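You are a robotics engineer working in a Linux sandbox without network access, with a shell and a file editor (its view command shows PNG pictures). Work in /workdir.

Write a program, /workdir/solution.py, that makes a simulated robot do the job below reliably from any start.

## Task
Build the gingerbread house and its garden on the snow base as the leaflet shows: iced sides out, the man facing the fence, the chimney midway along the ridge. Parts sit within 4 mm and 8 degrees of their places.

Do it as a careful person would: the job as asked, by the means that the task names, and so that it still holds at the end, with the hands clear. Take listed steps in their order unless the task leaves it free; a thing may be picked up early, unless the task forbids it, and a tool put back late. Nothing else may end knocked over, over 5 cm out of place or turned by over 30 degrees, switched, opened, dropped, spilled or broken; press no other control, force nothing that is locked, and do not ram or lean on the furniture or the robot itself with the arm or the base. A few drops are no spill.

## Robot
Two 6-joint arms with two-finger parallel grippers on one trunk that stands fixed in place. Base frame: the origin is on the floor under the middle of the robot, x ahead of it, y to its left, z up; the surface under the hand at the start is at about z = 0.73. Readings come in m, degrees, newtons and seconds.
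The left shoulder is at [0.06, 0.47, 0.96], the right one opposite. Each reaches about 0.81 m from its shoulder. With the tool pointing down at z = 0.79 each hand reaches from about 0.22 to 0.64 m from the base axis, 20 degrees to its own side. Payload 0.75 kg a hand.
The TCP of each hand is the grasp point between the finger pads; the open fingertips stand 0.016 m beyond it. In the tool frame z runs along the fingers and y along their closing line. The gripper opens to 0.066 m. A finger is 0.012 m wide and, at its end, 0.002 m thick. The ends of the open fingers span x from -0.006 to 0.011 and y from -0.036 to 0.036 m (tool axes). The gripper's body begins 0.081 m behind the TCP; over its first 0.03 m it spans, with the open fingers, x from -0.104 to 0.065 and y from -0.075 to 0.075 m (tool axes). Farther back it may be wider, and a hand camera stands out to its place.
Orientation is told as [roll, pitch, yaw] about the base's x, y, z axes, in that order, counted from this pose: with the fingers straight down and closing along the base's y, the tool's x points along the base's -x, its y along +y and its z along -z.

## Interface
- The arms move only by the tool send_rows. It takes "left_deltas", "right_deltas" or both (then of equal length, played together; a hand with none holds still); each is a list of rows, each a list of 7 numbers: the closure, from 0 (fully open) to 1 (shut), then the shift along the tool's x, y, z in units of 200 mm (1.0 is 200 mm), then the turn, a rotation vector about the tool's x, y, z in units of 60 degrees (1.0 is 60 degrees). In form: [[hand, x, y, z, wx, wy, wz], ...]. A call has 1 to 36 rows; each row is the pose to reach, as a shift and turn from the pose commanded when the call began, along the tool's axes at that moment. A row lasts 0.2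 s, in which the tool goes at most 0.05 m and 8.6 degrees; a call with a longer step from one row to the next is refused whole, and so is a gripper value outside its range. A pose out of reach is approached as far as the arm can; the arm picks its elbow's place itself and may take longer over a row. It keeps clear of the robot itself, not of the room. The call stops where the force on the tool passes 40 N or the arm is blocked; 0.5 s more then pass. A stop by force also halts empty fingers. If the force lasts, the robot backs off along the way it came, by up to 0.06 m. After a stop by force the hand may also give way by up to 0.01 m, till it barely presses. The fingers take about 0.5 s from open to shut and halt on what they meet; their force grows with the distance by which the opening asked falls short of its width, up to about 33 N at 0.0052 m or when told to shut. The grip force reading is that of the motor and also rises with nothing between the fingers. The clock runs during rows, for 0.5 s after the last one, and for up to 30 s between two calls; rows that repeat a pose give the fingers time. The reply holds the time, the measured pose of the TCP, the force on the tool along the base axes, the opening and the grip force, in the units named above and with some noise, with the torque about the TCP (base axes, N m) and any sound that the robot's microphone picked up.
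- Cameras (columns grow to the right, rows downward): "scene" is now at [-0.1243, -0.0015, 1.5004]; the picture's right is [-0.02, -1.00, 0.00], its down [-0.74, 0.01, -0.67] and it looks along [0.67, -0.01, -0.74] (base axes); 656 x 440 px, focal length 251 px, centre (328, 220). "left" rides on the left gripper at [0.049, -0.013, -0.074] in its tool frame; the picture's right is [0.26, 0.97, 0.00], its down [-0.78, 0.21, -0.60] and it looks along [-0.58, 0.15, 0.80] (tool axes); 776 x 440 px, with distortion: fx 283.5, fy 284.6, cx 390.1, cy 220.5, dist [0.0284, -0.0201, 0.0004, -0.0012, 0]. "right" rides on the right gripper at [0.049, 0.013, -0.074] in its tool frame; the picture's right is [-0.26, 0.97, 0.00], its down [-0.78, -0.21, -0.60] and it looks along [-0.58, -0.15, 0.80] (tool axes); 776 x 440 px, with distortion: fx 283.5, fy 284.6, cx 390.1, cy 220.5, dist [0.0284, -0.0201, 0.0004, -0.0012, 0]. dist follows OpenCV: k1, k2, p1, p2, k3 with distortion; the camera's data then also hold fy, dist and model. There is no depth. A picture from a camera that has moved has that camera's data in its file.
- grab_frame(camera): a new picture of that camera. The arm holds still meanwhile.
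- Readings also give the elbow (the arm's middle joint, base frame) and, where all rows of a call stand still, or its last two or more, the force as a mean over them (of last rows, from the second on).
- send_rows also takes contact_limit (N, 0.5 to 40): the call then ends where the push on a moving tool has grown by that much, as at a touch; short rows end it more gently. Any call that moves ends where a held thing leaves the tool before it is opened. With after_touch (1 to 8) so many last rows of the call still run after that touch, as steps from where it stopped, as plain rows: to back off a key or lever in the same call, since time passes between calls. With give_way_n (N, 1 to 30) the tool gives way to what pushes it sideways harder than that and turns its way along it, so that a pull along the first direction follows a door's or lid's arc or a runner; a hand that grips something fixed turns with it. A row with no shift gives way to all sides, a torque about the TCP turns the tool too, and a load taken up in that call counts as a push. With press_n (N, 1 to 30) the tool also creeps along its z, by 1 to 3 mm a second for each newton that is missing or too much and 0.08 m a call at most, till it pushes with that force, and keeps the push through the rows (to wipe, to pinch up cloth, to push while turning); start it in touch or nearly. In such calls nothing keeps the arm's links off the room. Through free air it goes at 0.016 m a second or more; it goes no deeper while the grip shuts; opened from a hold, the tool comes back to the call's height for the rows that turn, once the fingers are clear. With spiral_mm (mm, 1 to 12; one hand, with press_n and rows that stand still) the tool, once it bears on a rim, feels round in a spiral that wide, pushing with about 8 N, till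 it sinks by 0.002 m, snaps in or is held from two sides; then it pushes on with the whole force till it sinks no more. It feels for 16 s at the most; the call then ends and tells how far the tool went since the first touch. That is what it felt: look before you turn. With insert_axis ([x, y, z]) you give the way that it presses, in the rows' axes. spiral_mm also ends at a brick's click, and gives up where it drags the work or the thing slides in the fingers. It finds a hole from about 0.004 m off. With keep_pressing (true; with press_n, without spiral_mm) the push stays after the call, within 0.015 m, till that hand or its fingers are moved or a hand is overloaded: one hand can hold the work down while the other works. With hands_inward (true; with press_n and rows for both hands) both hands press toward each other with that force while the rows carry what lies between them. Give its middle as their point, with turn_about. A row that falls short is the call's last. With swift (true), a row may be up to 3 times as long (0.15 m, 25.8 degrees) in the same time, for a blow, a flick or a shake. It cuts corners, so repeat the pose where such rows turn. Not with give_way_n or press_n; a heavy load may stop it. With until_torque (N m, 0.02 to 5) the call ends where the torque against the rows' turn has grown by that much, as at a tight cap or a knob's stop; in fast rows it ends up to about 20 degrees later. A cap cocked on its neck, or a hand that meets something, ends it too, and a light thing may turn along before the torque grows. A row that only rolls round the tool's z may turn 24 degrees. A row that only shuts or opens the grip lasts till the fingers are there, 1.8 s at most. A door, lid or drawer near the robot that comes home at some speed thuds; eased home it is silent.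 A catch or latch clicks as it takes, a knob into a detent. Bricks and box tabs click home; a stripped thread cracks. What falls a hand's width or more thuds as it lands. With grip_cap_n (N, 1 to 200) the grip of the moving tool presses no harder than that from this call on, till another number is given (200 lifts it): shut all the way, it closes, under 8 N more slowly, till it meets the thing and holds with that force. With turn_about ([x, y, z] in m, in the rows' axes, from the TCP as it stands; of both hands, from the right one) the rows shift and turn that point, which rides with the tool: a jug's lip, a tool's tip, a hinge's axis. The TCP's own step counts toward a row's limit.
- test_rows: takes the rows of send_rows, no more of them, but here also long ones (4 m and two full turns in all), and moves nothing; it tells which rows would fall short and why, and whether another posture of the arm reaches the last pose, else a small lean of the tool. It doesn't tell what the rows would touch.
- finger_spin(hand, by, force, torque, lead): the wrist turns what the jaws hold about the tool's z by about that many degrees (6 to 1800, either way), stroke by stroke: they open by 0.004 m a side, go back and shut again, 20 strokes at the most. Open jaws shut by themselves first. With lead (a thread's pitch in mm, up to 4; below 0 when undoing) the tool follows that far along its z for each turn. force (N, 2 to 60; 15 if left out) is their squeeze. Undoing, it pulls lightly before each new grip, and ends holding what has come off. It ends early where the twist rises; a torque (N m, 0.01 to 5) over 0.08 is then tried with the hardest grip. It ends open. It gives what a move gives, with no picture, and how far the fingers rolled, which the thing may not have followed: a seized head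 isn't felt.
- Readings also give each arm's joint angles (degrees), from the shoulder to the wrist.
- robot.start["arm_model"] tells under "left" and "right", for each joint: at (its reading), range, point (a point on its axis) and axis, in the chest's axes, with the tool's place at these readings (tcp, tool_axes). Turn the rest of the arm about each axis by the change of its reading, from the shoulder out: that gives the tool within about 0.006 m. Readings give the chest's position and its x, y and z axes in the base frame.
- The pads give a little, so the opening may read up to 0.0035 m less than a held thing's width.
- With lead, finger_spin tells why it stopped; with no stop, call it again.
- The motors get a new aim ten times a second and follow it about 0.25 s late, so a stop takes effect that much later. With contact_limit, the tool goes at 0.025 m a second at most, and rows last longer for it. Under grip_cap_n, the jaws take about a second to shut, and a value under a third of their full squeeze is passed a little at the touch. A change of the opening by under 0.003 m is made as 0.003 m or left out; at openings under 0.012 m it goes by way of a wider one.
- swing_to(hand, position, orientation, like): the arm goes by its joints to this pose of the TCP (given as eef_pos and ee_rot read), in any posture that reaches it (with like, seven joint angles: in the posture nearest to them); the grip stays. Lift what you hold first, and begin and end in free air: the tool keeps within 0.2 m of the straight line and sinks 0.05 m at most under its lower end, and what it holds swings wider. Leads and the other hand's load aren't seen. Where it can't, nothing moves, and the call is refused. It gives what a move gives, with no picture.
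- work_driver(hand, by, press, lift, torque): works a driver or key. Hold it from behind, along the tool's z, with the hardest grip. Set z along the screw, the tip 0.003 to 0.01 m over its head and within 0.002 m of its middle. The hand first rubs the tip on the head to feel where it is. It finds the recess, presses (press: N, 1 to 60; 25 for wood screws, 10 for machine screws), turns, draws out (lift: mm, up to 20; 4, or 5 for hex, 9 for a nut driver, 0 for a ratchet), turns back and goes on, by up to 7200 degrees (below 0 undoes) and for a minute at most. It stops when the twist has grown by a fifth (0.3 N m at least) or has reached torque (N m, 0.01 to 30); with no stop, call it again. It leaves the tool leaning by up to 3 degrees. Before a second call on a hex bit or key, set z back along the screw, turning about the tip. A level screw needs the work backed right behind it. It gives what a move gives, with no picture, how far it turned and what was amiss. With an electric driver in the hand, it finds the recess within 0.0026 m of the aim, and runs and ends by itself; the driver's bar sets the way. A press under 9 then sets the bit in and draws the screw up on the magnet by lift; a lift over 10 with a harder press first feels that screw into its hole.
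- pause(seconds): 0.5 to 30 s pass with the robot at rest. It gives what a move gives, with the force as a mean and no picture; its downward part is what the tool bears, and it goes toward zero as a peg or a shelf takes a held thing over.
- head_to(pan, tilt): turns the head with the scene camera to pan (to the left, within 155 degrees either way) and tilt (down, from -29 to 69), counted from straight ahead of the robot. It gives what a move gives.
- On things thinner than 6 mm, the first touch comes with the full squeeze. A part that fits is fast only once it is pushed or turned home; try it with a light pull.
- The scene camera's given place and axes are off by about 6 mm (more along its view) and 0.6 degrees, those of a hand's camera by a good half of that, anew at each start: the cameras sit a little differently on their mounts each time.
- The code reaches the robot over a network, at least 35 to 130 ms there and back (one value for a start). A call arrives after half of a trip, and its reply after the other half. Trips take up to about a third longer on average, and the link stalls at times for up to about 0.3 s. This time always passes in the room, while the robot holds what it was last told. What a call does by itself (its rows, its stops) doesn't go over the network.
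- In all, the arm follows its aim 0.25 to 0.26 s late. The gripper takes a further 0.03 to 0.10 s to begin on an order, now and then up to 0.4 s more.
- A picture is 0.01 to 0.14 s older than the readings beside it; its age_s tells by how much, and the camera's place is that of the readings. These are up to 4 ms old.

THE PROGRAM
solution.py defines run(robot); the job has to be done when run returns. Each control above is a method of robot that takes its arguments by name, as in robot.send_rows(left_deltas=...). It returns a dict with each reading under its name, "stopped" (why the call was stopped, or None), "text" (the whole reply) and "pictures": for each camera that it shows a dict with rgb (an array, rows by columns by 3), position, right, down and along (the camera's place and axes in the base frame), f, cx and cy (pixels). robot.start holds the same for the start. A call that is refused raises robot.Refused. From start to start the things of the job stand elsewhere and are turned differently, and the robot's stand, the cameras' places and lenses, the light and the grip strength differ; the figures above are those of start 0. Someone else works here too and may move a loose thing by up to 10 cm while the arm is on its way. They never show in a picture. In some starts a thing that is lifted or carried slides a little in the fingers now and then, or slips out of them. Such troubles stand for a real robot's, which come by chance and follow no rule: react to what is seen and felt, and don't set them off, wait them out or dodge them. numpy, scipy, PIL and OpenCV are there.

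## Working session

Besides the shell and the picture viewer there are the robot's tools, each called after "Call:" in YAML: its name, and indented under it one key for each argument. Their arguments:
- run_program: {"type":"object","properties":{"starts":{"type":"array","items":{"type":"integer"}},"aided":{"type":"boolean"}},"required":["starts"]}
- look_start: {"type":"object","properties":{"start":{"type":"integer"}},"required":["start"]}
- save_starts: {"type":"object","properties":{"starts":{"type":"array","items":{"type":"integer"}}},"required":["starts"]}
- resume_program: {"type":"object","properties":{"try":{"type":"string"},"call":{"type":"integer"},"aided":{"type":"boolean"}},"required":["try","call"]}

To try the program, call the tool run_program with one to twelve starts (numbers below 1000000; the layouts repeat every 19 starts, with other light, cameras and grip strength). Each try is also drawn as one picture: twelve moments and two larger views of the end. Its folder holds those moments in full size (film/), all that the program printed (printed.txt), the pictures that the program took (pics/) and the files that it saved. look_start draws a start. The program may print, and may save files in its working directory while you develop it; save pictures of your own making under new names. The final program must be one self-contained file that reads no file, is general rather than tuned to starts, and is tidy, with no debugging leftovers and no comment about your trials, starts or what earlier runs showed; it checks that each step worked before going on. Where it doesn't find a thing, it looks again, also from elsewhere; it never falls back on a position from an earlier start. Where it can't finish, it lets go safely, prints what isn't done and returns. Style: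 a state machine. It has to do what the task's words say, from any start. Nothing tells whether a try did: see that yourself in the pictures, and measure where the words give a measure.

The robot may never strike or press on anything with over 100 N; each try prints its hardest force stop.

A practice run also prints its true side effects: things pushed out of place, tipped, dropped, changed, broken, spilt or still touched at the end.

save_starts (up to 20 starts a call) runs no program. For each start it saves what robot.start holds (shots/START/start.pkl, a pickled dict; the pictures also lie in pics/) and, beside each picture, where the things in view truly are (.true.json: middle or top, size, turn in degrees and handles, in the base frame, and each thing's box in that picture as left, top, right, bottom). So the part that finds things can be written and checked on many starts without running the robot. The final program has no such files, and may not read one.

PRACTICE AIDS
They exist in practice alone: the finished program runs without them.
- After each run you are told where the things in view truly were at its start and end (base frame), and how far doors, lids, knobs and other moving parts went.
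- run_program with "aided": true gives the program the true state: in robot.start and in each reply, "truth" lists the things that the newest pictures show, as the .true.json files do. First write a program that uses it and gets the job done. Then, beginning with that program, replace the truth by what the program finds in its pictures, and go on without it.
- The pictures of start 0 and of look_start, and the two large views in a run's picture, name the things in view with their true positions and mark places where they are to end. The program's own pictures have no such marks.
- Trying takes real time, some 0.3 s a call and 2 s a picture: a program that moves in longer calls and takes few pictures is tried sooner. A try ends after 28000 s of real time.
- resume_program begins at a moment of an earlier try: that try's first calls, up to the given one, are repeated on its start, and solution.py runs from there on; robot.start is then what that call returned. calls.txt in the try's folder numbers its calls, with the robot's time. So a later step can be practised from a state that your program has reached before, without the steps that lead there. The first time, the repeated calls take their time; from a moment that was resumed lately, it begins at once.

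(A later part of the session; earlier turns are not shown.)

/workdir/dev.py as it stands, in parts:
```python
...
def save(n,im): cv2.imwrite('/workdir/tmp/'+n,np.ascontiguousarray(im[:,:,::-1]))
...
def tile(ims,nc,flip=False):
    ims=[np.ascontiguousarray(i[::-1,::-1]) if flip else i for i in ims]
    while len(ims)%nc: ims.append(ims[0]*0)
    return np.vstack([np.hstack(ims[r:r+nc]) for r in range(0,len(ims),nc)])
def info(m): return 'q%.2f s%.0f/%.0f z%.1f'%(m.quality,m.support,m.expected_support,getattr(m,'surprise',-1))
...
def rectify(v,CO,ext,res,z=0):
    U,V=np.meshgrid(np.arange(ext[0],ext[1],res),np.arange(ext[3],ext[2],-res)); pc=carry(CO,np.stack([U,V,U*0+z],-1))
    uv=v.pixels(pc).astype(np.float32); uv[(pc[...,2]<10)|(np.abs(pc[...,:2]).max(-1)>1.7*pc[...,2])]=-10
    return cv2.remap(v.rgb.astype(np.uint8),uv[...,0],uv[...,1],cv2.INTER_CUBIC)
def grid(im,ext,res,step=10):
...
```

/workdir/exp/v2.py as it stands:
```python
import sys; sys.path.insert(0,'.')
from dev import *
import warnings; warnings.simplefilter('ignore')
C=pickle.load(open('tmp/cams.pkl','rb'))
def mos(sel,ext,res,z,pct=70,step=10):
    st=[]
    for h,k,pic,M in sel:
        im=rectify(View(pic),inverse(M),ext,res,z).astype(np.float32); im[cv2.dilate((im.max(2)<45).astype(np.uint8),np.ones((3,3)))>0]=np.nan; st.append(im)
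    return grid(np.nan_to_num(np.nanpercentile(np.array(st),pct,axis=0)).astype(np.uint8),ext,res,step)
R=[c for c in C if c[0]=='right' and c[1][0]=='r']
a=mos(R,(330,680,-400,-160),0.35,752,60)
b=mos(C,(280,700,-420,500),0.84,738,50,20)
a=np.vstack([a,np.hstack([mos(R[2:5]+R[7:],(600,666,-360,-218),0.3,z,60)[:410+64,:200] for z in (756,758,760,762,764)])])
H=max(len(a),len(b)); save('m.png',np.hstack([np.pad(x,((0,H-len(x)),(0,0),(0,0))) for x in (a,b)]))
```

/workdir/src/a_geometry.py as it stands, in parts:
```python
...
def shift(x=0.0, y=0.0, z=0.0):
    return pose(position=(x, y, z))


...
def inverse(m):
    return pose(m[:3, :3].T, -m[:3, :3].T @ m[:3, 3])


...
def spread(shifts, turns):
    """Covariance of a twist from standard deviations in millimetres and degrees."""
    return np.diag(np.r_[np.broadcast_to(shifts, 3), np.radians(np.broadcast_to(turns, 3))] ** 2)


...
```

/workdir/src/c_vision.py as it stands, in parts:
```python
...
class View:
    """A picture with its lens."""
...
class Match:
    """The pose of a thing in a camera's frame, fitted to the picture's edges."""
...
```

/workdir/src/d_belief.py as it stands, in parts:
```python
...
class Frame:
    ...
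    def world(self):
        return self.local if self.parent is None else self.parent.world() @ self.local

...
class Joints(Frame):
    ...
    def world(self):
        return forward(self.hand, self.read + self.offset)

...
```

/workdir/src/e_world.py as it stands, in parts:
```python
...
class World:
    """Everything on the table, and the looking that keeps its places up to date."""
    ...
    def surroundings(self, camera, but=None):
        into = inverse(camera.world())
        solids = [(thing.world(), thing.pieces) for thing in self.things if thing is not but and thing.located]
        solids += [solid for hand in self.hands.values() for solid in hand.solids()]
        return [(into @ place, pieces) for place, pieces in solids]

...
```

View /workdir/tmp/m.png

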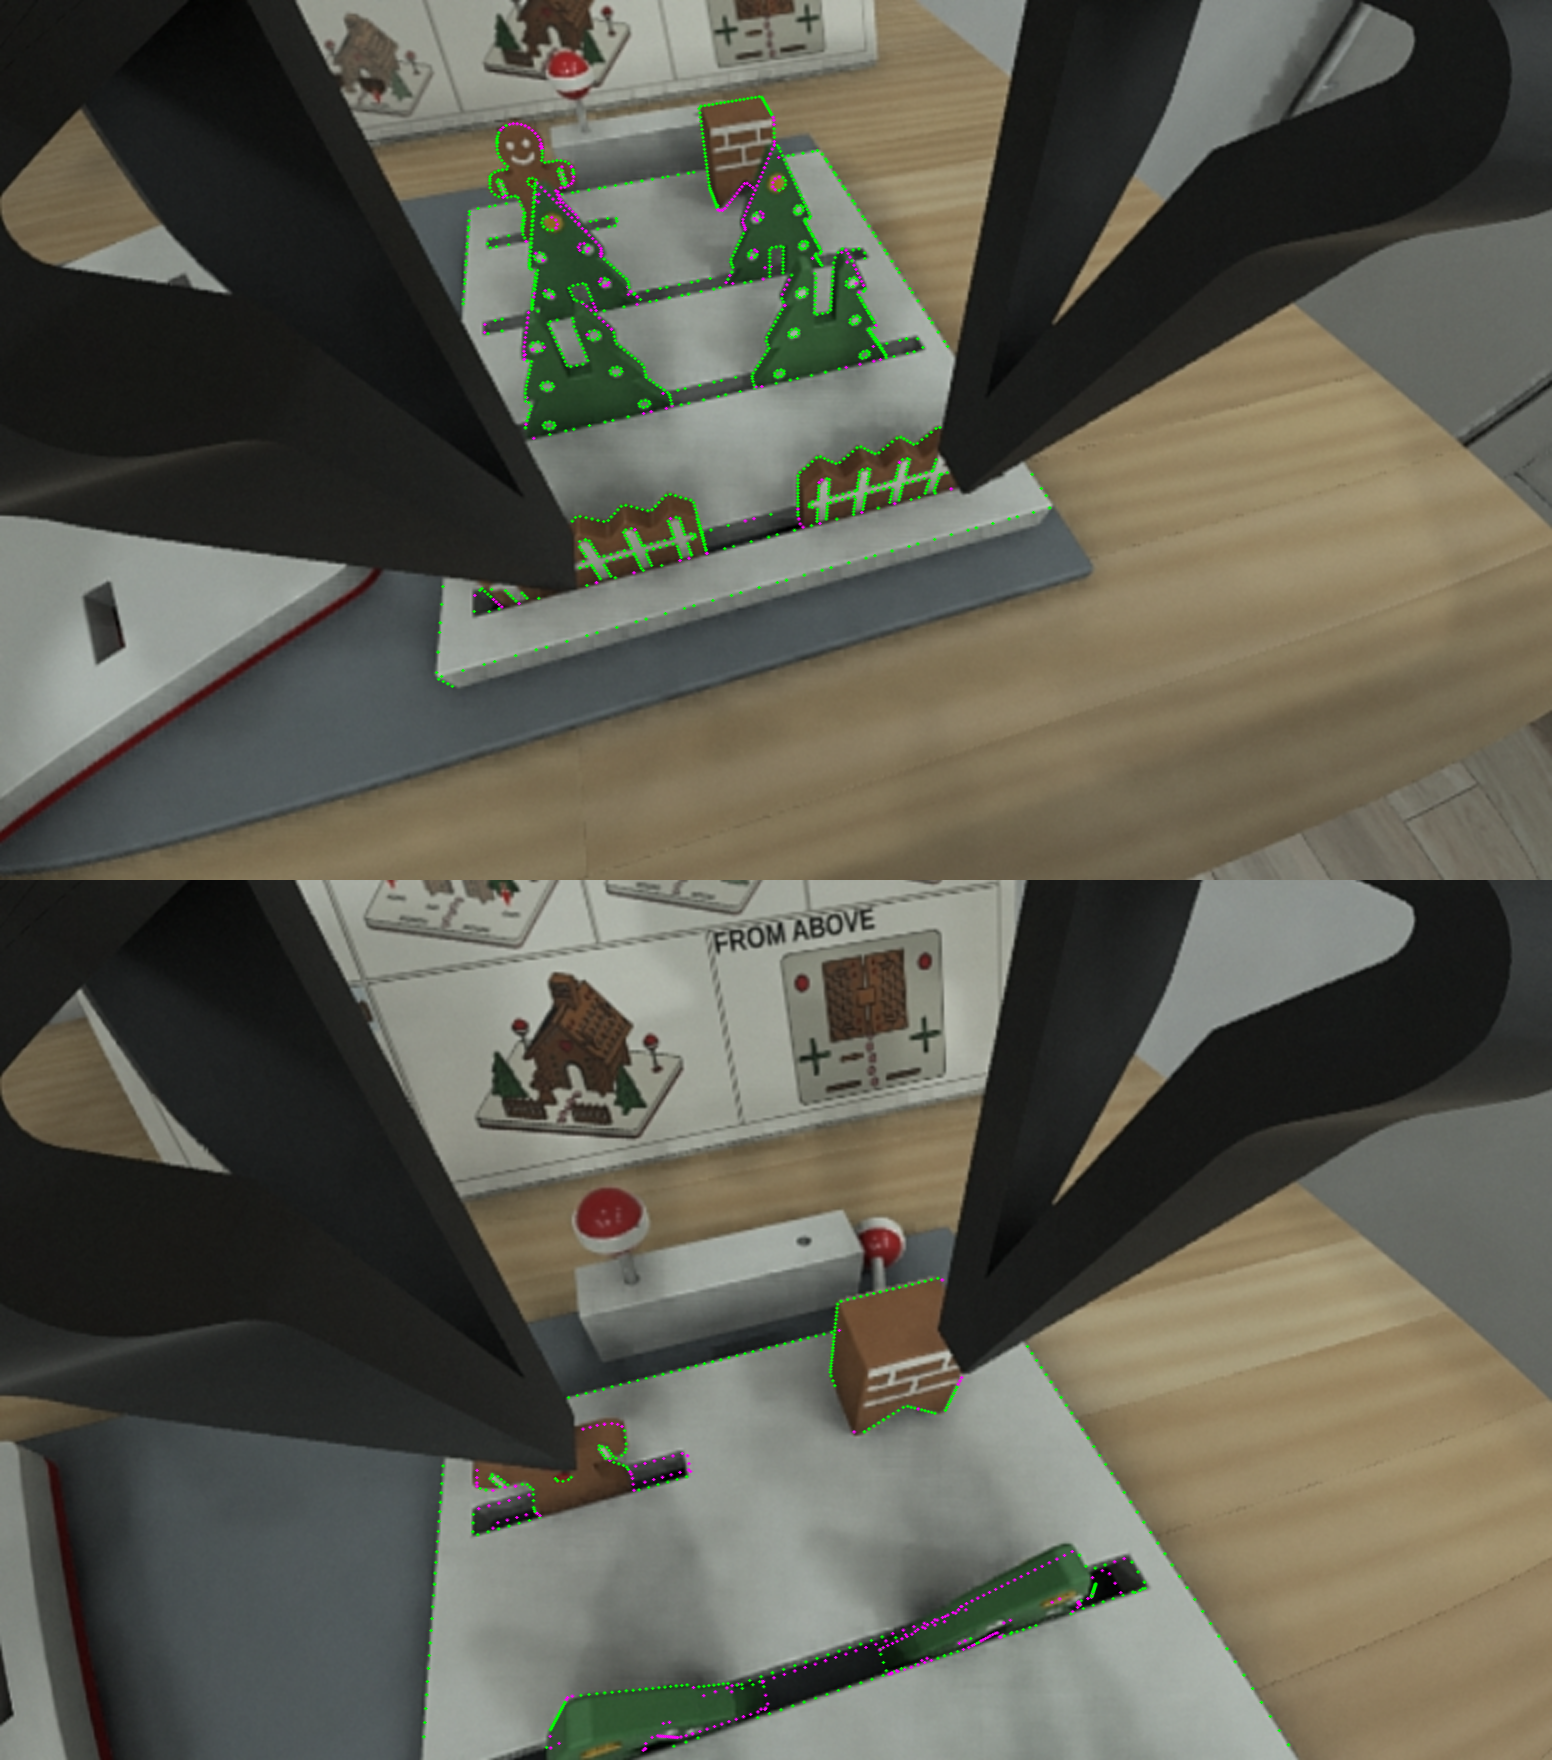

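```bash
cd /workdir && sed -i 's/a=mos(R,(330,680,-400,-160),0.35,752,60)/a=mos(R,(330,680,-400,-160),0.35,752,60)[:,:1000]/' exp/v2.py && python3 exp/v2.py && cat > exp/v3.py <<'E'
import sys; sys.path.insert(0,'.')
from dev import *
C=pickle.load(open('tmp/cams.pkl','rb'))
W=World(); W.mat.local=shift(484.5,32,738)
ims=[]
for pi,ci in ((14,13),(14,14),(14,19),(10,18),(13,13),(9,18),(7,14),(7,15),(6,19),(6,20)):
    h,k,pic,M=C[ci]; v=View(pic); p=W.parts[pi]; W.scene.local=M
    m=Match(v,inverse(M)@p.world(),spread(1.5,1),p.pieces,W.surroundings(W.scene,p)[:-6],W.rng)
    ext=(-32,32,-4,78); res=0.2; sl=p.pieces[0]
    im=grid(rectify(v,m.place,ext,res,sl.high),ext,res)
    cv2.polylines(im,[np.rint(np.c_[sl.corners[:,0]-ext[0],ext[3]-sl.corners[:,1]]/res).astype(np.int32)],True,(255,0,255),1)
    ims.append(im); print(p.name,info(m))
save('a.png',tile(ims,5))
E
python3 exp/v3.py
```

```text
pointed tree q0.62 s19/28 z3.4
pointed tree q0.60 s17/30 z3.2
pointed tree q0.03 s1/26 z1.8
pointed tree q0.00 s0/4 z-1.0
forked tree q0.77 s24/32 z3.8
forked tree q0.00 s0/3 z-1.0
man q0.61 s15/24 z3.0
man q0.44 s12/28 z2.8
chimney q0.83 s27/39 z1.9
chimney q0.86 s23/33 z2.3
```

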